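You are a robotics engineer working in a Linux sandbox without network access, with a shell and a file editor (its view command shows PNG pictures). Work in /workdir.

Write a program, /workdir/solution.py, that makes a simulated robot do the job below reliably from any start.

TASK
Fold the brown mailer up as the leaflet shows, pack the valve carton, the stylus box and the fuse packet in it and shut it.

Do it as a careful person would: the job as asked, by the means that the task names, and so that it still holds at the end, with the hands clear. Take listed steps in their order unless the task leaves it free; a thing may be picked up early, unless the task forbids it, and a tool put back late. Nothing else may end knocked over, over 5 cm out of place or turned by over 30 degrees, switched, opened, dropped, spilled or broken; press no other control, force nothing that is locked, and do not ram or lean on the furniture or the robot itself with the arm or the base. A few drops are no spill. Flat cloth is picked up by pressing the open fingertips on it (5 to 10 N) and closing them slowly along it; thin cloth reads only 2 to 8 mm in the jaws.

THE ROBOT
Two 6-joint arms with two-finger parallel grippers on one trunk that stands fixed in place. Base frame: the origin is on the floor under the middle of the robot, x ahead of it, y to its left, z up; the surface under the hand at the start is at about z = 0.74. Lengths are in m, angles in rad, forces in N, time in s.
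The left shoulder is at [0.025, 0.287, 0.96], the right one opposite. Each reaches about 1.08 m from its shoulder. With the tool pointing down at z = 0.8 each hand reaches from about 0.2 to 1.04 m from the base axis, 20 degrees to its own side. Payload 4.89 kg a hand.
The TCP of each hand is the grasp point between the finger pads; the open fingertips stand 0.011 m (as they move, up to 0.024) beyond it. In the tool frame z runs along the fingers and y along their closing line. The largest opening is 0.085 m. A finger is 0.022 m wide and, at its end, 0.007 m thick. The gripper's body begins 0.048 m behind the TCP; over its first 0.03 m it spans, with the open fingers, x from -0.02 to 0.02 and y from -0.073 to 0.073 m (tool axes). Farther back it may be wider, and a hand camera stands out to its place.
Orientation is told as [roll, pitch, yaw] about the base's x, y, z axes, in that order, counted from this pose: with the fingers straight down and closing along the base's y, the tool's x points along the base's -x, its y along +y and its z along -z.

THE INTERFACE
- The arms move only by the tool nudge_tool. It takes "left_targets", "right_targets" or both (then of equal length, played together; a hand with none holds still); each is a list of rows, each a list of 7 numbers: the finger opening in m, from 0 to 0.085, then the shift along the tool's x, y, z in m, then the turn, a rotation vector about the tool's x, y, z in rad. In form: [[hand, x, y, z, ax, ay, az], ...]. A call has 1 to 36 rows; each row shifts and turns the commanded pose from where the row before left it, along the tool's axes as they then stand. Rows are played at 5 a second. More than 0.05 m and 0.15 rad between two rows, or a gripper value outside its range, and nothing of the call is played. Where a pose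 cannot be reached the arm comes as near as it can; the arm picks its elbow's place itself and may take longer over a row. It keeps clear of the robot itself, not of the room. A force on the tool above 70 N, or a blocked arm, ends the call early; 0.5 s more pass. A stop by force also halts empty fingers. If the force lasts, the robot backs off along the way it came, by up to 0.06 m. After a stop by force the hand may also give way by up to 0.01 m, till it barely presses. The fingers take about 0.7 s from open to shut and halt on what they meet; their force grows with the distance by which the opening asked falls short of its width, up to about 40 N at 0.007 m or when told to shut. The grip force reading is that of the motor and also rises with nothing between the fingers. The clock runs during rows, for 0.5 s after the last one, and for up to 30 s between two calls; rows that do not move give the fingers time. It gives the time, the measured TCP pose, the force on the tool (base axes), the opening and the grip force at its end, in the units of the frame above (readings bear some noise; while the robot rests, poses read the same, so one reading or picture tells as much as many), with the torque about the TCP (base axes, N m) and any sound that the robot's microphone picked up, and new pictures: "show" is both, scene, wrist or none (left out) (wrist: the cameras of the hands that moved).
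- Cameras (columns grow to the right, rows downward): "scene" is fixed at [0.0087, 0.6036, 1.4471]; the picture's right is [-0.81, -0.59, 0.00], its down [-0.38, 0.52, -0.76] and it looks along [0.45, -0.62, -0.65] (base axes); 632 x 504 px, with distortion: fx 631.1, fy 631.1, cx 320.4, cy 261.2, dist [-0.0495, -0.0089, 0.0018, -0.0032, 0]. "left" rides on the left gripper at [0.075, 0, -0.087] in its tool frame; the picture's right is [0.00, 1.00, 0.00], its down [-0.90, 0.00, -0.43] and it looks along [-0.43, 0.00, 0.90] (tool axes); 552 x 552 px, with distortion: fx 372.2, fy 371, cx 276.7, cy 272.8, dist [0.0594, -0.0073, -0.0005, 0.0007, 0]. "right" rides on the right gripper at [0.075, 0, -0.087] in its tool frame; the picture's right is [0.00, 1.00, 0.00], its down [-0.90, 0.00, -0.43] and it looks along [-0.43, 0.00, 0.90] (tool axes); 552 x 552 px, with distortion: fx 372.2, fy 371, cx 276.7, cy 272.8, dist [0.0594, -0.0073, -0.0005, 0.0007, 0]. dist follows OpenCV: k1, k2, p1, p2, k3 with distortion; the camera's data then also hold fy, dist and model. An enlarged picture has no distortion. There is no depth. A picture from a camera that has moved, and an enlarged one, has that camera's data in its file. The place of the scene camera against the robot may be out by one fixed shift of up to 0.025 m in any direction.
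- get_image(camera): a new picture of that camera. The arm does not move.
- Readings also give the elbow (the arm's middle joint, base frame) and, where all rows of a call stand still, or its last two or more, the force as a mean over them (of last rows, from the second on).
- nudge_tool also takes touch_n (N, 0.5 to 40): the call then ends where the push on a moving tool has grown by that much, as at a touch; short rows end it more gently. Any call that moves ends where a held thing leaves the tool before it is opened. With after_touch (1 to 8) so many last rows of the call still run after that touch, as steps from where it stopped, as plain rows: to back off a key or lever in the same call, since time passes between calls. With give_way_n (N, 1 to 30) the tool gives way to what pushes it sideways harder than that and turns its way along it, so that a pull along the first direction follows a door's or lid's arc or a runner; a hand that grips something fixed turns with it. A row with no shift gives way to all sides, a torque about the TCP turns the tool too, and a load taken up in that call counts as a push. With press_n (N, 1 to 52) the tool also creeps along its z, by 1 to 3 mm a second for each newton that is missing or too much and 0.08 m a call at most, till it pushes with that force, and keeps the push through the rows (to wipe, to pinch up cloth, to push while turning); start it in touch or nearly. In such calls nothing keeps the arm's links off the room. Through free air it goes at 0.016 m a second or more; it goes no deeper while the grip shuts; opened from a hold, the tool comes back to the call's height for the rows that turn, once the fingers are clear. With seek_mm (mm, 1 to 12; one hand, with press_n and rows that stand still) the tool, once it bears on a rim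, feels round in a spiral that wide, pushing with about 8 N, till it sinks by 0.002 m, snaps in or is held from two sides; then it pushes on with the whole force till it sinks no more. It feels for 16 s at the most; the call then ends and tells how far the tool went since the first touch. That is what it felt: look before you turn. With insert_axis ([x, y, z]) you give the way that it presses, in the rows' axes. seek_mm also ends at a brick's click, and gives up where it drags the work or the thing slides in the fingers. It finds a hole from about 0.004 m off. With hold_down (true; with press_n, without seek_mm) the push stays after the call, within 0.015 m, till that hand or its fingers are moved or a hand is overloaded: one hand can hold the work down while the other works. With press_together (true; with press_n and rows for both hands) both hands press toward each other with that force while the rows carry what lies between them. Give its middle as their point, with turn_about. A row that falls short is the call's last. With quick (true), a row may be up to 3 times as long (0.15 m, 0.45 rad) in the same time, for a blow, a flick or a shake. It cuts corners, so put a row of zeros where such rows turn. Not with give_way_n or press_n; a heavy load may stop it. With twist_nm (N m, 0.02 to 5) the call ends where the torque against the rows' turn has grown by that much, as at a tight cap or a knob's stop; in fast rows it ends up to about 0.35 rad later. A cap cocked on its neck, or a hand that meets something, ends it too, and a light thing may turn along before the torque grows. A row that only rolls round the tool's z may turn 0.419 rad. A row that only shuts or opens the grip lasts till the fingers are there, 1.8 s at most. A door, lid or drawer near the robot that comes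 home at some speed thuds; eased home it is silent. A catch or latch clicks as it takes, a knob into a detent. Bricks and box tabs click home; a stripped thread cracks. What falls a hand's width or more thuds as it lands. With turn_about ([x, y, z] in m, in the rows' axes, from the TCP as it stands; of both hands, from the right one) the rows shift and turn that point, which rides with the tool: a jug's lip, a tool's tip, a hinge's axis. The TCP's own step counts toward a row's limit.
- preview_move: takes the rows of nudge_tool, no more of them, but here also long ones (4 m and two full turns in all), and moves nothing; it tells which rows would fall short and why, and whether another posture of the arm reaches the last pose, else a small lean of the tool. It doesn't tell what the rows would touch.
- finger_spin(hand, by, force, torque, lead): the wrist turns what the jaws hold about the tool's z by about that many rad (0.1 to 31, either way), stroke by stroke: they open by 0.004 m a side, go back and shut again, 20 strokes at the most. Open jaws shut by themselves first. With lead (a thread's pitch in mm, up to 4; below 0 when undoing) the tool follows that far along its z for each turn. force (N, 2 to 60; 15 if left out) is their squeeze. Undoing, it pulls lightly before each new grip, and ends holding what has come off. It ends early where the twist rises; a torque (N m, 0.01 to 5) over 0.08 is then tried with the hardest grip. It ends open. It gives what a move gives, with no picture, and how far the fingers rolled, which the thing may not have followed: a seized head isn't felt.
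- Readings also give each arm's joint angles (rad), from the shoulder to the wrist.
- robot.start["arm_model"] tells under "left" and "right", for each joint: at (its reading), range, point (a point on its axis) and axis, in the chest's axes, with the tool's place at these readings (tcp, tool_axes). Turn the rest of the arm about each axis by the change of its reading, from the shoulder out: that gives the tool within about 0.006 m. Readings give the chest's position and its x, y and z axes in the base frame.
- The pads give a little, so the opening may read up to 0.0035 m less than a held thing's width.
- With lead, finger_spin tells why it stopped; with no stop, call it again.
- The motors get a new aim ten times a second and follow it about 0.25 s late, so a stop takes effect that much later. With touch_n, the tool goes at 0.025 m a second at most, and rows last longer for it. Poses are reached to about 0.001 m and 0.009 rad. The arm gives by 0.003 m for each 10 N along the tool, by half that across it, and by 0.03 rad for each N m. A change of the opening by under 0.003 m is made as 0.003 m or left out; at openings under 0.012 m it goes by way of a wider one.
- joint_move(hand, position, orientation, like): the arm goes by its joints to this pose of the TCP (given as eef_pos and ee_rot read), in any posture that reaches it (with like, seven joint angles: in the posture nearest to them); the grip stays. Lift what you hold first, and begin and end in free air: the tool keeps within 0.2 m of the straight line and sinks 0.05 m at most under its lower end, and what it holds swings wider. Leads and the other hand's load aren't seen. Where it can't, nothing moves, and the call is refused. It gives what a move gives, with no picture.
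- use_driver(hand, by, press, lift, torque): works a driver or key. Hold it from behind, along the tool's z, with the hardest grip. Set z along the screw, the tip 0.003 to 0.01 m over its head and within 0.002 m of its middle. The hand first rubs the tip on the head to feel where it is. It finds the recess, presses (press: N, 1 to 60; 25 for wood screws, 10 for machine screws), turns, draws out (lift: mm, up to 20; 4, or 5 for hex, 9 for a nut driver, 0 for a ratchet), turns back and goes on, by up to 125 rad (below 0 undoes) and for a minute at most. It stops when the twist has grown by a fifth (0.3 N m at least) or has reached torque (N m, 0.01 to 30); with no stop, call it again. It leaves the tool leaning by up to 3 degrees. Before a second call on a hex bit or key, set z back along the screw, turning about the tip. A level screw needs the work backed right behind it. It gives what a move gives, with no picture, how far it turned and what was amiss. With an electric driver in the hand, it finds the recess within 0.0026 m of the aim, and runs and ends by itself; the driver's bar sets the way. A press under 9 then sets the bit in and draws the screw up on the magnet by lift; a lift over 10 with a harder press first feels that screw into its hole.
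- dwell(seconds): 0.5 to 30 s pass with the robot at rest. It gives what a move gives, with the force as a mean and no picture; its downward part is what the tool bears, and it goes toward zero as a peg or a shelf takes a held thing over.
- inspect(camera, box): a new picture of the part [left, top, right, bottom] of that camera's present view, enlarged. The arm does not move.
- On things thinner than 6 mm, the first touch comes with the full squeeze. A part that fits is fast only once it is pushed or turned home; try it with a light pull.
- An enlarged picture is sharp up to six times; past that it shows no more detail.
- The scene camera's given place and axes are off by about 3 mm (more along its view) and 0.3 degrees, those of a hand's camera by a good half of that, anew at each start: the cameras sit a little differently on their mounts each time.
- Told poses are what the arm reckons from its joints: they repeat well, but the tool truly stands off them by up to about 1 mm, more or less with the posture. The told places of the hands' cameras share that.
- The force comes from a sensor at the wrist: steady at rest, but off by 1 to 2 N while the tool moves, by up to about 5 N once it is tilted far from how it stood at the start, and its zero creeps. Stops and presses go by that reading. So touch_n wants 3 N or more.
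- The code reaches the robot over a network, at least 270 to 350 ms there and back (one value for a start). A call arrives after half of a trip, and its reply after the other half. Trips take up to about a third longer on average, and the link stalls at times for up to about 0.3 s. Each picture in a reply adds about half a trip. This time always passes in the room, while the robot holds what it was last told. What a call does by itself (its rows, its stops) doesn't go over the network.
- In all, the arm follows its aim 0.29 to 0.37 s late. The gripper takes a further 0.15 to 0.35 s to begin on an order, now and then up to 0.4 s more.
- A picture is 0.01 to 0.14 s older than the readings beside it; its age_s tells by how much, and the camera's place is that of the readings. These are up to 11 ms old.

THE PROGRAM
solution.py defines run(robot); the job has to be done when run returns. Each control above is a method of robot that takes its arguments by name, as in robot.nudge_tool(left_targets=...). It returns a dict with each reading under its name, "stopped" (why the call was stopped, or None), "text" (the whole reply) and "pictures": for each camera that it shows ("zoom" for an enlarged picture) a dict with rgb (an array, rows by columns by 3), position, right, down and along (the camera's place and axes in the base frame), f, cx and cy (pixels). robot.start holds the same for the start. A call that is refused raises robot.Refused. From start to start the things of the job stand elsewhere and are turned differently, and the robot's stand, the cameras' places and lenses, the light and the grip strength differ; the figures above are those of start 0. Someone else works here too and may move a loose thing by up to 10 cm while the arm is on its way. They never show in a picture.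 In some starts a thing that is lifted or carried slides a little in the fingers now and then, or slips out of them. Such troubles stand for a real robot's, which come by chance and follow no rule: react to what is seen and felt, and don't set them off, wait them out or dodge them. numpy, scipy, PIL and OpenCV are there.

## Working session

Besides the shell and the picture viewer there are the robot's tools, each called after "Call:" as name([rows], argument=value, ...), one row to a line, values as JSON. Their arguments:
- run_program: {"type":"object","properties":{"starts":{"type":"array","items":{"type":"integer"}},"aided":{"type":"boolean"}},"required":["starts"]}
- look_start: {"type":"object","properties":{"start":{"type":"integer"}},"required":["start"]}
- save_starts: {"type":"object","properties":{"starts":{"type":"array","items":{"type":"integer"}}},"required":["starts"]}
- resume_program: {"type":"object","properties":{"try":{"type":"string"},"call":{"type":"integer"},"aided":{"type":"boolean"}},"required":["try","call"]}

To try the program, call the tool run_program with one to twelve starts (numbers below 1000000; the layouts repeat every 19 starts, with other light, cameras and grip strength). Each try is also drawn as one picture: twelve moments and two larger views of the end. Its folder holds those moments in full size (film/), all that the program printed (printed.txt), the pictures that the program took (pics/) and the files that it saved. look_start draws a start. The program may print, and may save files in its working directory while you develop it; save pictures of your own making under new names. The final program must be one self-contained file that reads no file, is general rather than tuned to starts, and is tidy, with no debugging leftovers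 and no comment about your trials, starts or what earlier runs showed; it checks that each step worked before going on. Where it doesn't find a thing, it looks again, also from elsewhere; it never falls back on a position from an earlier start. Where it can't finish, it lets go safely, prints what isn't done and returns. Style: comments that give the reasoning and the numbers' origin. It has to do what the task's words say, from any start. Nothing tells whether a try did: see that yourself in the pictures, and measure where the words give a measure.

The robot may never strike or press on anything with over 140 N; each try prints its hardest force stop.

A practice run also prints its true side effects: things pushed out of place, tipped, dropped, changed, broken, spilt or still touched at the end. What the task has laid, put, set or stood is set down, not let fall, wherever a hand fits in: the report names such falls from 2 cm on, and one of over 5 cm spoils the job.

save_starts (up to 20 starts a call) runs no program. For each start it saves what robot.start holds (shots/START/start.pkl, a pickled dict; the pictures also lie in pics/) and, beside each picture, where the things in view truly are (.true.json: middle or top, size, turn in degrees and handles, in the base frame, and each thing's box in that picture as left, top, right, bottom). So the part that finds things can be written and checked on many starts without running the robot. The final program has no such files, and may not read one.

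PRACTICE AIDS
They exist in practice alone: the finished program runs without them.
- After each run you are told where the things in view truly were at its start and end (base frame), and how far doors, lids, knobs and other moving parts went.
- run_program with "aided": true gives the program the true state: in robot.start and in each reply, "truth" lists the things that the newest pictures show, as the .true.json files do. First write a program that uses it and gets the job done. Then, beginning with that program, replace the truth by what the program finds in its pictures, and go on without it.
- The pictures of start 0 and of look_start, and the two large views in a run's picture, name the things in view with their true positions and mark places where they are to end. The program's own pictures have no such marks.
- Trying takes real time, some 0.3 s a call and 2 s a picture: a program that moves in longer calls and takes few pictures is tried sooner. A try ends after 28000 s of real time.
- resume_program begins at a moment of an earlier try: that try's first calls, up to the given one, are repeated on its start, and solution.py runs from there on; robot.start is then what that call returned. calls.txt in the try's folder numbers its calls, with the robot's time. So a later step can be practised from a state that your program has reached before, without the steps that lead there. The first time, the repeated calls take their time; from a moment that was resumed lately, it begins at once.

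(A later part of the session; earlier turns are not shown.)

```bash
cd /workdir; cat dev/n_geo.py dev/n_see.py
```

```text
import re

import cv2
import numpy as np
from scipy.optimize import least_squares
from scipy.spatial.transform import Rotation as Rot

EX, EY, EZ = np.eye(3)
R0 = np.diag([-1.0, 1.0, -1.0])
HANDS = ('left', 'right')
TABLE = 740.0
T = 2.7


class Failed(Exception):
    """A step that cannot be finished; the text says which."""


def rot(axis, deg):
    return Rot.from_rotvec(np.radians(deg) * np.asarray(axis, float)).as_matrix()


def cs(deg):
    return np.cos(np.radians(deg)), np.sin(np.radians(deg))


def wrap(deg, period=360):
    return (deg + period / 2) % period - period / 2


def unit(v):
    return v / np.maximum(np.linalg.norm(v, axis=-1, keepdims=True), 1e-9)


def dot(a, b):
    return (a * b).sum(-1)


def reach(w):
    y = 37 - (85 - w) / 2
    return 11 + np.sqrt(57.5 ** 2 - y * y) - 44


def attitude(twist, lean):
    return Rot.from_rotvec([-lean[1], lean[0], 0], degrees=True).as_matrix() @ rot(EZ, twist) @ R0


def twist_lean(R):
    up = -R[:, 2]
    lean = unit(up[:2]) * np.degrees(np.arctan2(np.hypot(*up[:2]), up[2]))
    spin = Rot.from_rotvec([lean[1], -lean[0], 0], degrees=True).as_matrix() @ R @ R0
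    return np.degrees(np.arctan2(spin[1, 0], spin[0, 0])), lean


class Pose:
    def __init__(self, p, R, w):
        self.p, self.R, self.w = np.asarray(p, float), R, w

    def moved(self, d=0, w=None):
        return Pose(self.p + d, self.R, self.w if w is None else w)

    @property
    def tips(self):
        return self.p + self.R[:, 2] * reach(self.w)


class Frame:
    def __init__(self, x, y, yaw, k=1):
        self.o, self.yaw, self.k = np.array([x, y, TABLE], float), yaw, k
        self.M = rot(EZ, yaw) @ np.diag([k, 1.0, 1.0])
        self.near, self.far = ('right', 'left')[::k]

    def side(self, k):
        return Frame(*self.o[:2], self.yaw, k)

    def pt(self, p):
        return self.o + np.asarray(p, float) @ self.M.T

    def inv(self, P):
        return (np.asarray(P) - self.o) @ self.M

    def tool(self, p, cam=-90, lean=(0, 0), w=0.0, at=(0, 0, 0)):
        R = attitude(cam + 180, lean)
        tcp = np.asarray(p, float) - R @ (np.asarray(at, float) + [0, 0, reach(w)])
        return Pose(self.pt(tcp), self.M @ R @ np.diag([1.0, self.k, 1.0]), w)

    def gaze(self, p, cam=-90, lean=(0, 0), away=320):
        return self.tool(p, cam, lean, 85, at=(-23, 0, away))


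def mirrored(outline, kx, ky=1):
    return [(kx * x, ky * y) for x, y in outline]


def whole(half):
    return half + mirrored(half, -1)[::-1]


EAR = [(85, 55), (127.3, 55), (131.3, 59.3), (131.3, 92.3), (106, 106), (85, 107.5)]
WING = [(77, 112), (85, 112.7), (93, 116), (101, 121.5), (110, 131), (118, 141), (126, 153.5), (126, 185), (77, 203.3)]
PANELS = {
    'floor': (None, None, None, whole([(88.2, -51.5), (88.2, 51.5)])),
    'front wall': ('floor', (0, -51.5), -EX, whole([(85, -109.7), (85, -51.5)])),
    'back wall': ('floor', (0, 51.5), EX, whole([(85, 51.5), (85, 109.7)])),
    'lid': ('back wall', (0, 109.7), EX, whole([(77, 109.7), (77, 209.2)])),
    'tuck flap': ('lid', (0, 209.2), EX, whole([(73, 209.2), (73, 240), (71.3, 248.4), (66.5, 255.5), (59.4, 260.3), (51, 262)])),
}
for side_, k_ in (('left', -1), ('right', 1)):
    for name_, parent_, x_, outline_ in (
            ('front ear', 'front wall', 85, mirrored(EAR, 1, -1)),
            ('back ear', 'back wall', 85, EAR),
            ('outer wall', 'floor', 88.2, [(88.2, -53.5), (146.4, -53.5), (146.4, 53.5), (88.2, 53.5)]),
            ('wall top', side_ + ' outer wall', 146.4, [(146.4, -49.8), (153.2, -49.5), (153.2, 49.5), (146.4, 49.8)]),
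            ('inner wall', side_ + ' wall top', 153.2, [(153.2, -49.5), (209, -46.4), (209, 46.4), (153.2, 49.5)]),
            ('lid wing', 'lid', 77, WING)):
        PANELS[f'{side_} {name_}'] = (parent_, (k_ * x_, 0), -k_ * EY, mirrored(outline_, k_))
CREASES = list(PANELS)[1:]


def placed(angles):
    out = {'floor': (np.eye(3), EZ * T / 2)}
    for name in CREASES:
        parent, point, axis, _ = PANELS[name]
        (Rp, tp), R, p = out[parent], rot(axis, angles.get(name, 0.0)), np.array([*point, 0.0])
        out[name] = (Rp @ R, tp + Rp @ (p - R @ p))
    return out


def on(angles, name, x, y, z=0.0):
    R, t = placed(angles)[name]
    return R @ np.array([x, y, z], float) + t


def facing(angles, name):
    return -placed(angles)[name][0][:, 2]


class View:
    """A hand camera's picture without its distortion."""

    def __init__(self, pic, hand):
        self.hand = hand
        self.K = np.array([[pic['f'], 0, pic['cx']], [0, pic['fy'], pic['cy']], [0, 0, 1]])
        self.told = np.array(pic['position']) * 1000, np.array([pic['right'], pic['down'], pic['along']])
        self.rgb = cv2.GaussianBlur(cv2.undistort(np.float32(pic['rgb']), self.K, np.array(pic['dist'])), (0, 0), 0.7)
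        r, g, b = np.moveaxis(self.rgb + 2, -1, 0)
        warm = np.log(r / g) + 0.3 * np.clip((r - 215) / 35, 0, 1)
        card = np.clip((warm - 0.05) / 0.08, 0, 1) * np.clip((np.log(r / b) - 0.1) / 0.08, 0, 1) * np.clip((r - 28) / 8, 0, 1)
        table = np.clip((0.1 - warm) / 0.06, 0, 1) * np.clip((np.log(g / b) - 0.04) / 0.06, 0, 1) * np.clip((g - 28) / 8, 0, 1)
        self.kind = np.dstack([card, table]).astype(np.float32)
        self.mount(np.zeros(6))

    def mount(self, error):
        eye, axes = self.told
        self.eye, self.axes = eye + error[:3] @ axes, rot(error[3:], 1).T @ axes
        return self

    def without(self, hand):
        """Blanks out the other hand: balls along its axis, from the fingers to the wrist."""
        for back, radius in ((-10, 20), (20, 35), (70, 66), (120, 55), (170, 50), (220, 55), (270, 65)):
            ball = hand.p - hand.R[:, 2] * back
            depth = (ball - self.eye) @ self.axes[2]
            if depth > 2 * radius:
                cv2.circle(self.kind, np.int32(self.project(ball)).tolist(), int(radius * self.K[0, 0] / depth), (0, 0), -1)
        return self

    def project(self, P):
        q = (P - self.eye) @ self.axes.T @ self.K.T
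        return q[..., :2] / np.maximum(q[..., 2:], 1)

    def ground(self, px, z=TABLE):
        ray = np.concatenate([px, np.ones_like(px[..., :1])], -1) @ np.linalg.inv(self.K).T @ self.axes
        return self.eye + ray * (z - self.eye[2]) / np.minimum(ray[..., 2:], -0.05)


def sample(image, px):
    return cv2.remap(image, np.float32(px), None, cv2.INTER_LINEAR)


def outline_points():
    """Points every 5 mm round each panel, and each panel's bounding planes."""
    points, planes = [], []
    for i, (_, _, _, outline) in enumerate(PANELS.values()):
        V = np.c_[outline, np.zeros(len(outline))]
        planes.append([(*EZ, T / 2), (*-EZ, T / 2)])
        for a, b in zip(V, np.roll(V, -1, 0)):
            out = unit(np.cross(b - a, EZ))
            out *= np.sign(out @ (a - V.mean(0)))
            planes[-1].append((*out, out @ a))
            n = round(np.linalg.norm(b - a) / 5)
            points += [(i, *(a + (b - a) * (j + 0.5) / n), *out) for j in range(n)]
    points = np.array(points)
    return points[:, 0].astype(int), points[:, 1:4], points[:, 4:], [np.array(p) for p in planes]


PANEL_OF, EDGE_AT, EDGE_OUT, PLANES = outline_points()
CARRIES = np.eye(len(PANELS), dtype=bool)
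for i_, name_ in enumerate(CREASES, 1):
    CARRIES[:, i_] |= CARRIES[:, list(PANELS).index(PANELS[name_][0])]


LOWEST = np.array([-2 if PANELS[name][0] == 'floor' else -60 for name in CREASES])


def edges(view, F, angles):
    """The card's edges that this view should show."""
    parts = [(F.M @ R, F.pt(t)) for R, t in placed(angles).values()]
    R, t = (np.array(v)[PANEL_OF] for v in zip(*parts))
    P, out = np.einsum('nij,nj->ni', R, EDGE_AT) + t, np.einsum('nij,nj->ni', R, EDGE_OUT)
    face = R[:, :, 2] * np.sign(dot(R[:, :, 2], view.eye - P))[:, None]
    P = P + face * T / 2
    ray = P - view.eye
    across = unit(np.cross(np.cross(out, face), ray))
    across *= np.sign(dot(across, out))[:, None]
    length = np.linalg.norm(ray, axis=1)
    rays = unit(ray + across * length[:, None] * np.array([0.008, -0.002])[:, None, None])
    hit = np.full((2, len(P)), np.inf)
    for i, ((Ri, ti), planes) in enumerate(zip(parts, PLANES)):
        rate = rays @ Ri @ planes[:, :3].T + 1e-12
        at = (planes[:, 3] - planes[:, :3] @ ((view.eye - ti) @ Ri)) / rate
        enter, leave = np.where(rate < 0, at, 0).max(-1), np.where(rate > 0, at, np.inf).min(-1)
        hit = np.where((enter < leave) & (PANEL_OF != i), np.minimum(hit, enter), hit)
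    px = view.project(P)
    sight = ray / length[:, None]
    oblique = (np.abs(dot(np.cross(out, face), sight)) < 0.97) & ((dot(face, sight) < -0.06) | (dot(out, sight) < -0.5))
    keep = (hit[0] > length + 10) & (hit[1] > length - 10) & oblique & (np.abs(px - 275.5) < 268).all(1)
    step = view.project(P + across) - px
    along = unit(view.project(P + np.cross(out, face)) - px)
    normal = along[:, ::-1] * [1, -1]
    normal *= np.sign(dot(normal, step))[:, None]
    gain = across * dot(normal, step)[:, None]
    return P[keep], px[keep], normal[keep], gain[keep], np.isinf(hit[0])[keep], PANEL_OF[keep], parts


def match(view, px, normal, skyline, span):
    """How far (px) along its normal each edge is really seen, whether it is, and whether it could be."""
    u = np.arange(-span - 3, span + 4.0)
    at = px[:, None] + normal[:, None] * u[:, None]
    rgb, kind = sample(view.rgb, at), sample(view.kind, at)
    contrast = np.abs(rgb[:, 2:] - rgb[:, :-2]).sum(-1) / np.sqrt(rgb[:, 1:-1].sum(-1) + 30)
    beyond = np.where(skyline[:, None], kind[:, 6:, 1], kind[:, 6:, 0])
    peak = contrast[:, 2:-2]
    crest = (peak >= contrast[:, 1:-3]) & (peak >= contrast[:, 3:-1])
    score = crest * np.minimum(peak, 5) * kind[:, :-6, 0] * beyond * (1 - 0.5 * (u[3:-3] / span) ** 2)
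    j, n = score.argmax(1), np.arange(len(px))
    a, b, c = (contrast[n, j + d] for d in (1, 2, 3))
    shift = u[j + 3] + np.clip(0.5 * (c - a) / np.maximum(2 * b - a - c, 1e-6), -0.5, 0.5)
    clear = np.minimum(kind[:, span].sum(1), kind[:, span + 6].sum(1)) > 0.6
    return shift, score[n, j] > np.where(skyline, 0.5, 1.0), clear


class Shape:
    """Where the mailer lies and how far each crease is folded."""

    def __init__(self, F, angles):
        self.F, self.angles = F, {name: angles.get(name, 0.0) for name in CREASES}

    def __getitem__(self, name):
        return self.angles[name]


def refine(views, guess, slack, spans=(12, 12, 8, 5, 3, 3, 2), error=None):
    """Gauss-Newton on the edges. slack: how far (deg) each crease may be from the guess."""
    start = np.r_[guess.F.o[:2], guess.F.yaw, [guess[n] for n in CREASES], np.zeros(6)]
    sigma = np.r_[20, 20, 10, [slack.get(n, 0.3) for n in CREASES], np.full(6, 1e-4) if error is None else error]
    s = start.copy()
    for span in spans:
        shape = Shape(Frame(*s[:3]), dict(zip(CREASES, s[3:])))
        H, b = np.diag(sigma ** -2), (start - s) / sigma ** 2
        shape.found, shape.missed = np.zeros((2, len(PANELS)))
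        for view in views:
            if error is not None:
                view.mount(s[-6:])
            P, px, normal, gain, skyline, panel, parts = edges(view, shape.F, shape.angles)
            if not len(P):
                continue
            shift, found, clear = match(view, px, normal, skyline, span)
            turn = lambda axis, point: np.radians(dot(gain, np.cross(axis, P - point)))
            J = [gain[:, 0], gain[:, 1], turn(EZ, shape.F.o)]
            for i, name in enumerate(CREASES, 1):
                (R, t), (_, point, axis, _) = parts[i], PANELS[name]
                J.append(turn(R @ axis, R @ [*point, 0] + t) * CARRIES[i, panel])
            J = np.array(J + [-gain @ a for a in view.axes] + [-turn(a, view.eye) for a in view.axes])
            weight = found * np.where(skyline, 1, 0.3) / (1 + (shift / (0.35 * span)) ** 2)
            H, b = H + J * weight @ J.T, b + J @ (weight * shift)
            np.add.at(shape.found, panel, found)
            np.add.at(shape.missed, panel, clear & ~found)
        s += np.linalg.solve(H, b)
        s[3:-6] = np.maximum(s[3:-6], LOWEST)
    shape.F, shape.angles, shape.error = Frame(*s[:3]), dict(zip(CREASES, s[3:])), s[-6:]
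    shape.score = (shape.found - shape.missed) @ [1 if slack.get(name, 0) > 5 else 0.2 for name in PANELS]
    shape.quality = shape.found.sum() / max(28, shape.missed.sum())
    shape.sound = shape.quality > 2.5
    return shape


def search(views, guess, span, turn):
    """The shift (up to span) and turn of this shape that best puts card inside its outline and table outside."""
    steps = np.arange(-span, span + 1, 10)
    shifts = np.stack(np.meshgrid(steps, steps, 0), -1).reshape(-1, 1, 3)
    best = (-np.inf, guess.F)
    for yaw in guess.F.yaw + np.arange(-turn, turn + 1, 5):
        F, total = Frame(*guess.F.o[:2], yaw), np.zeros(len(shifts))
        for view in views:
            P, _, _, gain, skyline, _, _ = edges(view, F, guess.angles)
            P, out = P[skyline][::3], 9 * unit(gain[skyline][::3])
            if len(P):
                inside, outside = (sample(view.kind, view.project(P + d + shifts)) for d in (-out, out))
                total += (inside[..., 0] * outside[..., 1]).sum(1)
        best = max(best, (total.max(), Frame(*(F.o + shifts[total.argmax(), 0])[:2], yaw)), key=lambda c: c[0])
    return Shape(best[1], guess.angles)
```

```bash
cd /workdir; cat dev/n_things.py dev/n_rig.py
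```

```text
SIZES = {'valve carton': (72, 24, 24), 'stylus box': (52, 36, 18), 'fuse packet': (46, 38, 17)}
CUBE = np.array([(x, y, z) for x in (-0.5, 0.5) for y in (-0.5, 0.5) for z in (0, 1)])
COMPASS = np.array(cs(np.arange(0, 360, 15)))


class Item:
    def __init__(self, x, y, yaw, size):
        self.at, self.yaw, self.size = np.array([x, y]), wrap(yaw, 180), size

    def frame(self):
        """Its long side lies along this frame's Y, as it will in the mailer."""
        return Frame(*self.at, self.yaw - 90)


def tint(view, name, yellow=0.38):
    r, g, b = np.log(np.moveaxis(view.rgb + 4, -1, 0))
    if name == 'stylus box':
        return (b - g > 0.04) & (b - r > 0.15)
    if name == 'fuse packet':
        return (r - g > 0.25) & (r - g > 2 * (g - b))
    return (g - b - 1.2 * (r - g) > yellow) & (r - g > -0.02) & (r > np.log(45))


def cover(view, shape):
    """The pixels that the mailer covers."""
    mask = np.zeros(view.rgb.shape[:2], np.uint8)
    for name, (R, t) in placed(shape.angles).items():
        corners = np.array([(x, y, z) for x, y in PANELS[name][3] for z in (-T, T)]) @ R.T + t
        cv2.fillConvexPoly(mask, cv2.convexHull(np.int32(view.project(shape.F.pt(corners)).round())), 1)
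    return cv2.dilate(mask, np.ones((7, 7))) > 0


def standing_out(view, shape):
    """The area (mm2) of card that joins the mailer but lies outside this shape's outline."""
    inside, card = cover(view, shape), np.uint8(view.kind[..., 0] > 0.5)
    labels = cv2.connectedComponents(card)[1]
    own = (labels == np.bincount(labels[inside & (card > 0)], minlength=1).argmax()) & (card > 0)
    return (own & ~inside).sum() * (np.linalg.norm(view.eye - shape.F.o) / view.K[0, 0]) ** 2


def lid_step(view, S, lid):
    """The contrast across the line where a lid at this angle would have its edge, lit top against shaded wing."""
    angles = {'back wall': 90, 'lid': lid}
    top, wing = (sample(view.rgb, view.project(S.pt([[on(angles, 'lid', x, y, z) for y in range(165, 205, 2)]]))).sum(-1) + 1
                 for x, z in ((72, -T / 2), (77 + T / 2, 2.5)))
    return abs(np.median(np.log(top / wing)))


def spot_item(views, name, shape):
    """The box of this size and colour that best explains a patch lying on the table, or None."""
    a, b, c = SIZES[name]
    best, least = None, 2.2
    for view in views:
        seed = tint(view, name)
        mask = (seed | (view.kind[..., 0] > 0.5)) & ~cover(view, shape) if name == 'valve carton' else seed
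        mask = cv2.morphologyEx(np.uint8(mask), cv2.MORPH_CLOSE, np.ones((3, 3)))
        mask = cv2.morphologyEx(mask, cv2.MORPH_OPEN, np.ones((3, 3)))
        _, labels, stats, middles = cv2.connectedComponentsWithStats(mask)
        for i in np.flatnonzero(stats[1:, 4] > 200) + 1:
            patch, middle = labels == i, view.ground(middles[i], TABLE + c / 2)
            scale = (middle - view.eye) @ view.axes[2] / view.K[0, 0]
            if not 0.5 * b * c < stats[i, 4] * scale ** 2 < 3 * a * b or seed[patch].mean() < 0.1:
                continue
            ring = cv2.dilate(np.uint8(patch), np.ones((13, 13))) > cv2.dilate(np.uint8(patch), np.ones((7, 7)))
            if view.kind[ring, 1].mean() < 0.35:
                continue
            extent = (np.argwhere(patch)[:, ::-1] @ COMPASS).max(0)
            for size, doubt in (((a, b, c), 0), ((a, c, b), 0.6), ((b, c, a), 0.6)):
                def misfit(s):
                    gap = (view.project(Frame(*s).pt(CUBE * size)) @ COMPASS).max(0) - extent
                    return (gap - np.clip(gap.mean(), -1.5, 1.5)) * scale
                for yaw in (0, 60, 120):
                    fit = least_squares(misfit, [*middle[:2], yaw], diff_step=1e-4, max_nfev=30)
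                    error = np.sqrt(np.mean(fit.fun ** 2)) + doubt
                    if error < least:
                        best, least = Item(*fit.x, size), error
    if best: best.error = least
    return best


GRID = np.stack(np.meshgrid(np.arange(100, 1100, 5), np.arange(-700, 700, 5), TABLE, indexing='ij'), -1)[:, :, 0]


def map_room(views, blank, items):
    """How far each grid point is from anything but bare table, the blank and the items; and the leaflet's points."""
    green, paper = np.zeros((2, *GRID.shape[:2]), bool)
    for view in views:
        r, g, b = np.moveaxis(sample(view.rgb, view.project(GRID)), -1, 0)
        known = sample(np.uint8(cover(view, blank)), view.project(GRID)) > 0
        green |= known | (g > r) & (g > 1.1 * b) & (r < 230) & (g > 35)
        paper |= (r >= g) & (r > 130)
    for item in items:
        green |= np.linalg.norm(GRID[..., :2] - item.at, axis=-1) < 55
    paper = cv2.morphologyEx(np.uint8(paper & ~green), cv2.MORPH_CLOSE, np.ones((3, 3)))
    paper = cv2.morphologyEx(paper, cv2.MORPH_OPEN, np.ones((5, 5)))
    ahead = (GRID[..., 0] > blank.F.o[0] + 100) & (np.abs(GRID[..., 1]) < 420)
    _, labels, stats, _ = cv2.connectedComponentsWithStats(paper * np.uint8(ahead))
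    leaflet = np.isin(labels, np.flatnonzero(stats[1:, 4] > 400) + 1)
    green = cv2.morphologyEx(np.uint8(green), cv2.MORPH_CLOSE, np.ones((5, 5))) & ~leaflet
    return 5 * cv2.distanceTransform(np.pad(green, 1), cv2.DIST_L2, 5)[1:-1, 1:-1], GRID[leaflet]


def spot_near(view, name, F, bounds, yellow=0.38):
    """The low and high corner (mailer frame) of the patch of this item's colour within these bounds, or None."""
    mask = cv2.morphologyEx(np.uint8(tint(view, name, yellow)), cv2.MORPH_OPEN, np.ones((2, 2)))
    px = np.argwhere(mask)
    q = F.inv(view.ground(px[:, ::-1].astype(float), TABLE + T + SIZES[name][2]))[:, :2]
    patch = cv2.connectedComponents(cv2.dilate(mask, np.ones((9, 9))))[1][tuple(px.T)]
    within = (np.abs(q) < bounds).all(1)
    q = q[within & (patch == np.bincount(patch[within], minlength=1).argmax())]
    return np.percentile(q, [1, 99], axis=0) if len(q) > 250 else None

class Stuck(Exception):
    """A move that met something unexpected, or missed what it should have met."""


class Rig:
    def __init__(self, robot):
        self.robot, self.last, self.clicks = robot, robot.start, 0
        self.cmd = {h: self.pose(h) for h in HANDS}
        self.trail = {h: [] for h in HANDS}

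    def width(self, h):
        return self.last[h + '_width'] * 1000

    def pose(self, h):
        R = Rot.from_euler('xyz', self.last[h + '_ee_rot']).as_matrix() @ R0
        return Pose(np.array(self.last[h + '_eef_pos']) * 1000, R, float(np.clip(self.width(h), 0, 85)))

    def force(self, h):
        return np.array(self.last.get(h + '_mean force', self.last[h + '_ft_force']))

    def resync(self, h):
        self.cmd[h] = self.pose(h).moved(w=self.cmd[h].w)

    def path(self, h, poses, step=45, turn=8):
        out, a = [], self.cmd[h]
        for b in poses:
            (ta, la), (tb, lb) = twist_lean(a.R), twist_lean(b.R)
            swing = np.hypot(tb - ta, np.linalg.norm(lb - la))
            n = int(max(1, np.ceil(np.linalg.norm(b.p - a.p) / step), np.ceil(swing / turn)))
            for u in np.arange(1, n + 1) / n:
                out.append(Pose(a.p + (b.p - a.p) * u, attitude(ta + (tb - ta) * u, la + (lb - la) * u), b.w))
            a = b
        return out

    def rows(self, h, path):
        rows, a = [], self.cmd[h]
        for b in path:
            turn = Rot.from_matrix(a.R.T @ b.R).as_rotvec()
            rows.append([float(v) for v in (b.w / 1000, *(a.R.T @ (b.p - a.p) / 1000), *turn)])
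            a = b
        return rows

    def play(self, paths, carrying=False, roughly=False, show='none', **options):
        """Plays the hands' paths together. True if a touch that was asked for ended them."""
        n = max(map(len, paths.values()))
        paths = {h: p + p[-1:] * (n - len(p)) for h, p in paths.items()}
        for i in range(0, n, 36):
            self.last = self.robot.nudge_tool(**{h + '_targets': self.rows(h, p[i:i + 36]) for h, p in paths.items()},
                                              show=show if i + 36 >= n else 'none', **options)
            stop = self.last['stopped']
            self.clicks += bool(re.search('heard:.*click', self.last['text']))
            row = re.search(r'row (\d+)', stop or '')
            done = min(n, i + (36 if not stop else int(row[1]) - 1 if row else 0))
            short = False
            for h, p in paths.items():
                self.trail[h] += p[i:done]
                self.cmd[h] = p[min(done, n - 1) if stop else done - 1]
                beyond = h + ' hand out of reach' in self.last['text']
                short |= beyond and np.linalg.norm(self.pose(h).p - self.cmd[h].p) > 5
                if stop or beyond or 'press_n' in options:
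                    self.resync(h)
            if short and not stop and not roughly:
                raise Stuck('a place is out of reach')
            if stop and 'left the tool' in stop and not carrying:
                rest = {h: self.path(h, p[done:done + 1]) + p[done + 1:] for h, p in paths.items()}
                return self.play(rest, carrying, roughly, show, **options)
            if stop and ('touch_n' not in options or 'left the tool' in stop):
                raise Stuck(stop)
            if stop:
                return True
        return False

    def go(self, h, *poses, step=45, turn=8, **options):
        return self.play({h: self.path(h, poses, step, turn)}, **options)

    def raised(self, pose, z):
        return pose.moved(EZ * max(0, TABLE + z - pose.tips[2]))

    def over(self, h, pose, z, *then, **options):
        """Up till the tips are z over the table, across, and down to the pose."""
        return self.go(h, self.raised(self.cmd[h], z), self.raised(pose, z), pose, *then, **options)

    def touch(self, h, pose, newton=5, **options):
        """Goes toward the pose till something is felt; gives the height that was left."""
        self.go(h, pose, step=2, touch_n=newton, **options)
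        return self.pose(h).p[2] - pose.p[2]

    def press(self, h, newton, path=None, **options):
        a = self.cmd[h]
        self.play({h: path or [a] * 6}, press_n=newton, insert_axis=[float(v) for v in a.R.T @ -EZ], **options)

    def let_go(self, h):
        self.resync(h)
        a = self.cmd[h].moved(w=min(85, self.cmd[h].w + 10 * (self.cmd[h].w > 0)))
        self.play({h: [a.moved(EZ * z) for z in (0, 10, 20, 25, 25)]}, roughly=True)
        self.resync(h)

    def back_out(self, h):
        """The way that the hand came in is the one way known to be open."""
        try:
            if self.trail[h]:
                self.go(h, *self.trail[h][::-1], roughly=True)
        except Stuck:
            self.let_go(h)

    def wait(self, seconds):
        for left in range(seconds, 0, -30):
            self.last = self.robot.dwell(seconds=min(left, 30))
```

```bash
cd /workdir; cat dev/n_moves.py
```

```text
TIP = np.array([(x, y, 0.0) for x in (-11, 11) for y in (-7, 7)] + [(x, y, -6.0) for x in (-8, 8) for y in (-12, 12)])
FINGER = np.array([(0, 0, 0), (0, 7, 0), (0, 12, -6)], float)


def against(S, P, n, cam, lean):
    """Shut fingertips bearing on the plane through P with outward normal n."""
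    R = attitude(cam + 180, lean)
    corners = TIP[:4 if abs(R[:, 0] @ n) > 0.95 else 8] @ R.T
    return S.tool(P - (corners @ n).min() * n, cam, lean)


def land(g, h, at, over, clear=27):
    """Feels down from this clear height to where at(0) would touch; gives how much higher it was met."""
    g.over(h, at(clear), over, at(clear))
    dz = g.touch(h, at(-5)) - 5.3
    if not -4.5 < dz < 5:
        raise Stuck(f'met a surface {dz:.0f} mm off its height')
    return dz


def preload(g, h, at, newton):
    """Pushes the fingertips on an edge; at(mm) is the pose that far into it. Gives the depth that yields this force."""
    free, depth = g.force(h), newton / 2.2
    g.go(h, at(-5), *[at(depth - 1)] * 3, step=4)
    felt = (free - g.force(h)) @ unit(at(1).p - at(0).p)
    depth += np.clip((newton - felt) / 2.2 - 1, -3, 3)
    g.go(h, *[at(depth)] * 2)
    return depth


def holding(S, place, z):
    if place == 'flat floor':
        return S.tool([10, 0, T + z], 180, (-25, 0), 50, at=(11, 0, 0))
    if place == 'side panel':
        return S.tool([-172, 0, T + z], 180, (-15, 0), 50, at=(11, 0, 0))
    if place == 'front of floor':
        return S.tool([-30, -22, T + z], 180, (-37, 0), at=(11, 0, 0))
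    if place == 'floor':
        return against(S, np.array([-20, 1, T + z]), EZ, -132, (-10, -6))
    return S.tool([-89.5, -18, 60.5 + z], 180, (-15, 0), 36, at=(-3.5, 0, 0))


def drag(g, frames, corners):
    """Each hand stands in one of the corners between an ear and a side panel; the card goes where they go."""
    cam = -90 if abs(wrap(frames[0].yaw + wrap(frames[-1].yaw - frames[0].yaw) / 2 + 90)) < 90 else 90

    def at(h, F, z, play=3):
        return Frame(*F.pt([*np.multiply(corners[h], (138.3 + play, 64.5 + play)), 0])[:2], F.yaw + cam + 90).tool([0, 0, z])
    dz = {h: land(g, h, lambda z: at(h, frames[0], z, 9), 110) + 0.5 for h in HANDS}
    g.play({h: [at(h, frames[0], dz[h], 9)] + [at(h, F, dz[h]) for F in frames + frames[-1:]]
            + [at(h, frames[-1], z, 9) for z in (1, 10, 40, 80)] for h in HANDS})


def lift_lid(g, S, seen):
    h = S.near

    def at(t, out, dz=0):
        edge = on({'back wall': t, 'lid': min(10, t * 0.7)}, 'lid', 73, 227, -T / 2)
        return S.tool(edge + EX * out + EZ * dz, -90, (np.interp(t, [0, 12, 50], [3.5, 12, 25]), 0), 50, at=(0, -25, 0))
    t0 = max(0, (seen['back wall'] + 0.66 * seen['lid']) / 1.46)
    t0, dz = (0, land(g, h, lambda z: at(0, 7, z), 120)) if t0 < 1.5 else (t0, 0)
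    if t0:
        g.over(h, at(t0, 25), 150)
    g.go(h, at(t0, 6, dz), *[at(t0, -7, dz)] * 2, step=4)
    g.go(h, *[at(t, -7 - min(t, 40) * 0.08, dz) for t in (2, 5, 9, 14, 20, 27, 34, 41, 48, 55, 62, 70) if t > t0])
    g.go(h, at(60, -9), at(50, -8), at(42, -6), at(36, -2), at(32, 10), at(32, 80), step=20)


def swing_lid(g, S, seen):
    h = S.near

    def at(t, lid=8, out=0):
        lean = np.interp(t, [40, 80, 120], [25, 5, 0])
        point = on({'back wall': t, 'lid': lid}, 'lid', 96, 200, -T / 2)
        slope = np.array([0, *cs(max(t + lid, 90 - lean))])
        return S.tool(point - 20 * slope + EY * out, 0, (0, lean), 50, at=(0, -25, 0))
    t0 = seen['back wall'] + 0.6 * seen['lid'] - 4
    g.over(h, at(t0, 0, 20).moved(S.M @ [70, 0, 20]), 200, at(t0, 0, 20), at(t0, 0))
    g.go(h, *map(at, np.arange(t0, 139, 7)[1:]), at(139), at(139))
    g.go(h, *map(at, np.arange(132, 55, -8)), at(58).moved(S.M @ [70, 0, 0]))


def back_push(S, t, out=0):
    a = {'back wall': t}
    lean = (np.interp(t, [120, 160], [48, 35]), np.interp(t, [50, 80, 110], [38, 18, 0]))
    return against(S, on(a, 'back wall', 58, 98, -T / 2 - out), facing(a, 'back wall'), -90, lean)


def bend_back(g, S, seen, peak, dwell):
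    h, aside = S.near, S.M @ [110, 0, 20]
    at = lambda t, out=0: back_push(S, t, out)
    t0 = min(seen['back wall'] - 6, 72)
    g.over(h, at(t0, 10).moved(aside), 170)
    g.go(h, at(t0, 10), step=25)
    g.go(h, *map(at, np.arange(t0, peak, 7)), at(peak), at(peak))
    g.wait(dwell)
    g.go(h, *map(at, np.arange(peak, t0, -6)), at(t0, 5), at(t0, 5).moved(aside))


def prise_front(g, S, seen):
    h = S.near

    def at(t, depth, dz, out=0):
        edge = on({'front wall': t}, 'front wall', -22, -109.7 + depth, -T / 2)
        return against(S, edge + [0, -out, dz], -EY, -90, (5, -2))
    g.go(h, S.tool([110, -120, 150]))
    t0 = seen['front wall'] * (seen['front wall'] > 3)
    dz = land(g, h, lambda z: at(0, -7, z), 80)
    depth = preload(g, h, lambda mm: at(t0, mm, dz), 16)
    g.go(h, *[at(t, depth, dz) for t in np.linspace(t0, 55, 12)[1:]])
    g.go(h, at(55, 0, dz + 10, 10), at(55, 0, dz + 5, 40), step=10)
    g.go(h, S.tool([110, -120, 110]))


def front_push(S, t, x, out=0):
    a, lean = {'front wall': t}, (15, -np.interp(t, [30, 80, 120], [15, 8, 5]))
    if t < 90 + lean[1]:
        R = attitude(90, lean)
        P, n = on(a, 'front wall', x, -109.7, -T / 2) + R[:, 2] * np.interp(t, [15, 30], [8, 14]), R[:, 0]
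    else:
        P, n = on(a, 'front wall', x, -97.7, -T / 2), facing(a, 'front wall')
    return against(S, P - EY * out, n, -90, lean)


def bend_front(g, S, seen, peak, dwell, x):
    h = S.near
    at = lambda t, out=0: front_push(S, t, x, out)
    t0 = np.clip(seen['front wall'] - 4, 20, 70)
    g.go(h, S.tool([110, -120, 150]))
    g.over(h, at(t0, 20), 90, at(t0))
    g.go(h, *map(at, np.arange(t0, peak, 6)), at(peak), at(peak))
    g.wait(dwell)
    g.go(h, *map(at, np.arange(peak, 70, -7)), at(70, 20), at(70, 20).moved(EZ * 50), S.tool([110, -120, 110]))


def fold_ear(g, S, end, seen, dwell):
    h, name, ky = S.near, f'right {end} ear', 1 if end == 'back' else -1
    cam, lean_x, lean_y = {'back': ([0, -30, -60, -90, -105, -105], [32, 32, 30, 25, 18, 15], [15, 5, -5, -12, -18, -25]),
                           'front': ([-75, -90, -90, -90, -90, -80], [22, 20, 18, 16, 16, 20], [-6, -8, -5, -3, -3, 4])}[end]

    def at(t):
        a = {end + ' wall': seen[end + ' wall'] - 2, name: t}
        f = lambda values: np.interp(t, [-30, 10, 35, 60, 95, 160], values)
        return against(S, on(a, name, 119, ky * 66.5, -T / 2), facing(a, name), f(cam), (f(lean_x), f(lean_y)))
    g.over(h, at(-42).moved(S.M @ [70, 0, 10]), 170, at(-42).moved(S.M @ [20, 0, 3]), at(-42))
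    g.go(h, *map(at, np.linspace(-42, 164, 21)[1:]), at(164))
    g.wait(dwell)
    g.go(h, *map(at, np.linspace(164, 75, 9)[1:]), at(75).moved(S.M @ [70, 0, 0]))


def lift_side(g, S, seen):
    h = S.near
    at = lambda x, z, lean=0, up=0: S.tool([x, 0, z], 0, (lean, 0), at=(-11, 0, -up))
    dz = land(g, h, lambda z: at(219, z), 100)
    g.go(h, at(218, dz), *[at(209, dz)] * 2, step=4)
    g.go(h, *[at(209 - z * z / 155, z + dz) for z in (4, 9, 15, 22, 28, 33, 33)])
    g.go(h, *[at(209 - z * z / 155 + out, z + dz) for z, out in ((27, 0), (21, 0.5), (15, 1), (11, 2), (8, 4), (6, 8))], at(220, 3), at(220, dz))

    def arc(t, r, lean):
        c, s = cs(t)
        return at(88.2 + r * c, r * s + dz, lean, 10)
    g.go(h, *[arc(*p) for p in ((4.8, 122, 0), (4.8, 120.5, 0), (8, 120, 3), (12, 120, 12), (16, 119.5, 22), (21, 119, 32), (28, 118, 40),
                                (35, 116, 45), (42, 114, 45), (50, 112, 45), (60, 112, 45), (70, 112, 45), (80, 112, 45), (80, 112, 45))])
    g.go(h, *[arc(t, 112, 45) for t in (70, 60, 50, 40, 30)], arc(28, 145, 32), step=20)


def roll_side(g, S, seen):
    h = S.near

    def at(outer, top, inner, s, lean, outside=None):
        a = {'right outer wall': outer, 'right wall top': top, 'right inner wall': inner}
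        profile = FINGER @ attitude(90, (lean, 0)).T
        P = on(a, 'right inner wall', 153.2 + s, 0, -T / 2) - profile[np.argmin(profile @ facing(a, 'right inner wall'))]
        w = 60 if outside is None else (outside - P[0]) / cs(lean)[0]
        return S.tool(P, -90, (lean, -8), w, at=(0, w / 2, 0))
    g.over(h, at(30, 0, 0, 46, 20).moved(S.M @ [50, 0, 0]), 150, at(35, 0, 0, 46, 20))
    g.go(h, *[at(*p) for p in ((50, 3, 3, 46, 20), (70, 5, 5, 46, 15), (90, 7, 6, 48, 10), (92, 15, 12, 50, 10), (92, 35, 13, 50, 10))], step=8)
    for p in ((92, 60, 13, 50, 10), (91, 80, 13, 46, 10), (90, 96, 14, 42, 10), (90, 98, 30, 42, 8, 91), (90, 98, 45, 42, 5, 91),
              (90, 95, 62, 42, 3, 91), (90, 86, 82, 42, 0, 90.5), (90, 82, 94, 42, 0, 90), (90, 86, 96, 42, 0, 89.5)):
        g.go(h, at(*p), at(*p), step=8)


def pinch_side(g, S, afresh):
    h = S.near
    at = lambda z, w: S.tool([85, 0, z], -90, (0, -8), w)
    if afresh:
        g.go(h, *[at(110, 60)] * 4)
        g.go(h, at(19, 60), *[at(19, 30)] * 3, *[at(19, 7)] * 5, step=12)
    for z in (17, 14):
        g.go(h, *[at(z, 7)] * 3, step=8)
    g.go(h, *[at(14, 30)] * 3, at(120, 30))


def seat(g, S, newton):
    at = lambda z: S.tool([85, -5, z], -90, (0, -6))
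    g.over(S.near, at(72), 110, at(72))
    height = 54 + g.touch(S.near, at(54), newton)
    g.go(S.near, at(70), at(110))
    return height


def rake(g, S, distance):
    at = lambda x, z: against(S, np.array([x, 0, z]), EZ, 0, (-35, 0))
    g.go(S.near, g.cmd[S.near].moved(w=0))
    g.over(S.near, at(55, 35), 110, at(55, 35))
    if g.touch(S.near, at(55, 4), 6) < 3:
        g.go(S.near, at(25 - distance, 4), at(35 - distance, 4), step=10)


def push_item(g, h, F, span, way):
    at = lambda x, z: F.tool([x, np.clip(span[:, 1].mean(), -5, 8), T + z], -90, (0, -9))
    near, far = np.sort(way * span[:, 0])
    start, end = way * np.clip(near - 22, -45, 45), way * (54 - (far - near))
    g.go(h, g.cmd[h].moved(w=0))
    g.over(h, at(start, 32), 110, at(start, 32))
    if g.touch(h, at(start, 5), 6) < 3:
        g.touch(h, at(end, 5), 8)
        g.go(h, at(end - 8 * way, 5))


def shove(g, h, F, shift):
    way = np.sign(shift)
    at = lambda x, z: F.tool([way * x, 4, z], -90, (0, -9))
    g.go(h, g.cmd[h].moved(w=0))
    g.over(h, at(45, 45), 110, at(45, 45))
    g.go(h, at(67 + abs(shift), 45), at(52 + abs(shift), 45), step=8)


def fold_flap(g, S, seen):
    h = S.near

    def at(t, w, out=0):
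        a = {'back wall': seen['back wall'], 'lid': seen['lid'], 'tuck flap': t}
        return S.tool(on(a, 'tuck flap', 47 + out, 245.2), 90 + sum(a.values()), (90, 0)).moved(w=w)
    t0 = seen['tuck flap']
    g.over(h, at(t0, 60, 60), 180)
    g.go(h, *[at(t0, 60)] * 2, step=20)
    g.go(h, *[at(t0, 0)] * 6)
    g.go(h, *[at(t, 0) for t in np.r_[np.arange(t0, 105, 6), 105, 105]])
    g.go(h, *[at(t, 0) for t in np.linspace(105, 60, 7)])
    g.go(h, *[at(60, 30)] * 4, at(60, 30, 60))


def fold_wing(g, S, dwell):
    h = S.near

    def at(t):
        f = lambda values: np.interp(t, [0, 30, 90, 130, 170], values)
        a = {'back wall': f([87, 90, 88, 84, 81]), 'lid': f([0, 8, 0, -3, -6]), 'right lid wing': t}
        return against(S, on(a, 'right lid wing', 113, 157.7, -T / 2), facing(a, 'right lid wing'),
                       f([180, 180, 165, 145, 130]), (f([55, 55, 55, 50, 42]), f([5, 0, -18, -38, -50])))
    g.over(h, at(-30).moved(S.M @ [50, 0, 20]), 170, at(-30).moved(S.M @ [25, 0, 5]), at(-30))
    g.go(h, *map(at, np.linspace(-30, 165, 25)[1:]), at(165))
    g.wait(dwell)
    g.go(h, *map(at, np.linspace(165, 75, 10)[1:]), at(75).moved(S.M @ [45, 0, 10]))


def tuck_flap(g, S, seen):
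    h, w = S.near, 50

    def at(lid, flap, s, out=0):
        a = {'back wall': 90, 'lid': lid, 'tuck flap': flap}
        off_lid = s * cs(flap)[1] + T / 2 * (1 - cs(flap)[0])
        lean = (6, min(15, 90 - lid - np.degrees(np.arcsin(off_lid / w))))
        profile = FINGER @ attitude(180, lean).T
        P = on(a, 'tuck flap', 22, 209.2 + s, -T / 2 - out) - profile[np.argmin(profile @ facing(a, 'tuck flap'))]
        return S.tool(P, 0, lean, w, at=(0, w / 2, 0))
    lid, flap = seen['lid'] + seen['back wall'] - 90, min(seen['tuck flap'], 70)
    bent = np.clip(lid + 2, 33, 50)
    g.over(h, at(lid, flap - 5, 44, 12), 250)
    g.go(h, *[at(lid + (bent - lid) * u, *p) for u, p in ((0, (flap, 44)), (0.2, (76, 43)), (0.5, (88, 38)), (0.8, (101, 33)), (1, (113, 30)))], step=6)
    g.go(h, *[at(*p) for p in ((bent, 114, 30), (45 + bent / 10, 114, 30), (55, 114, 30), (59, 113, 30), (63, 111, 30), (67, 107, 29))], step=4)
    press_lid(g, S, 67)


def press_lid(g, S, start, dwell=15):
    h, w = S.near, 50

    def at(lid, out=0):
        y = np.interp(lid - start, [0, 6, 14], [160, 175, 184])
        return S.tool(on({'back wall': 90, 'lid': lid}, 'lid', 22, y, -T / 2 - out), 0, (6, np.interp(lid, [67, 80], [-12, 3])), w, at=(0, -w / 2, 0))
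    g.go(h, *map(at, np.r_[np.arange(start, 92, 3), 92, 94, 94]), step=5)
    g.wait(dwell)
    g.go(h, at(85), at(85).moved(EZ * 60), step=8)
```

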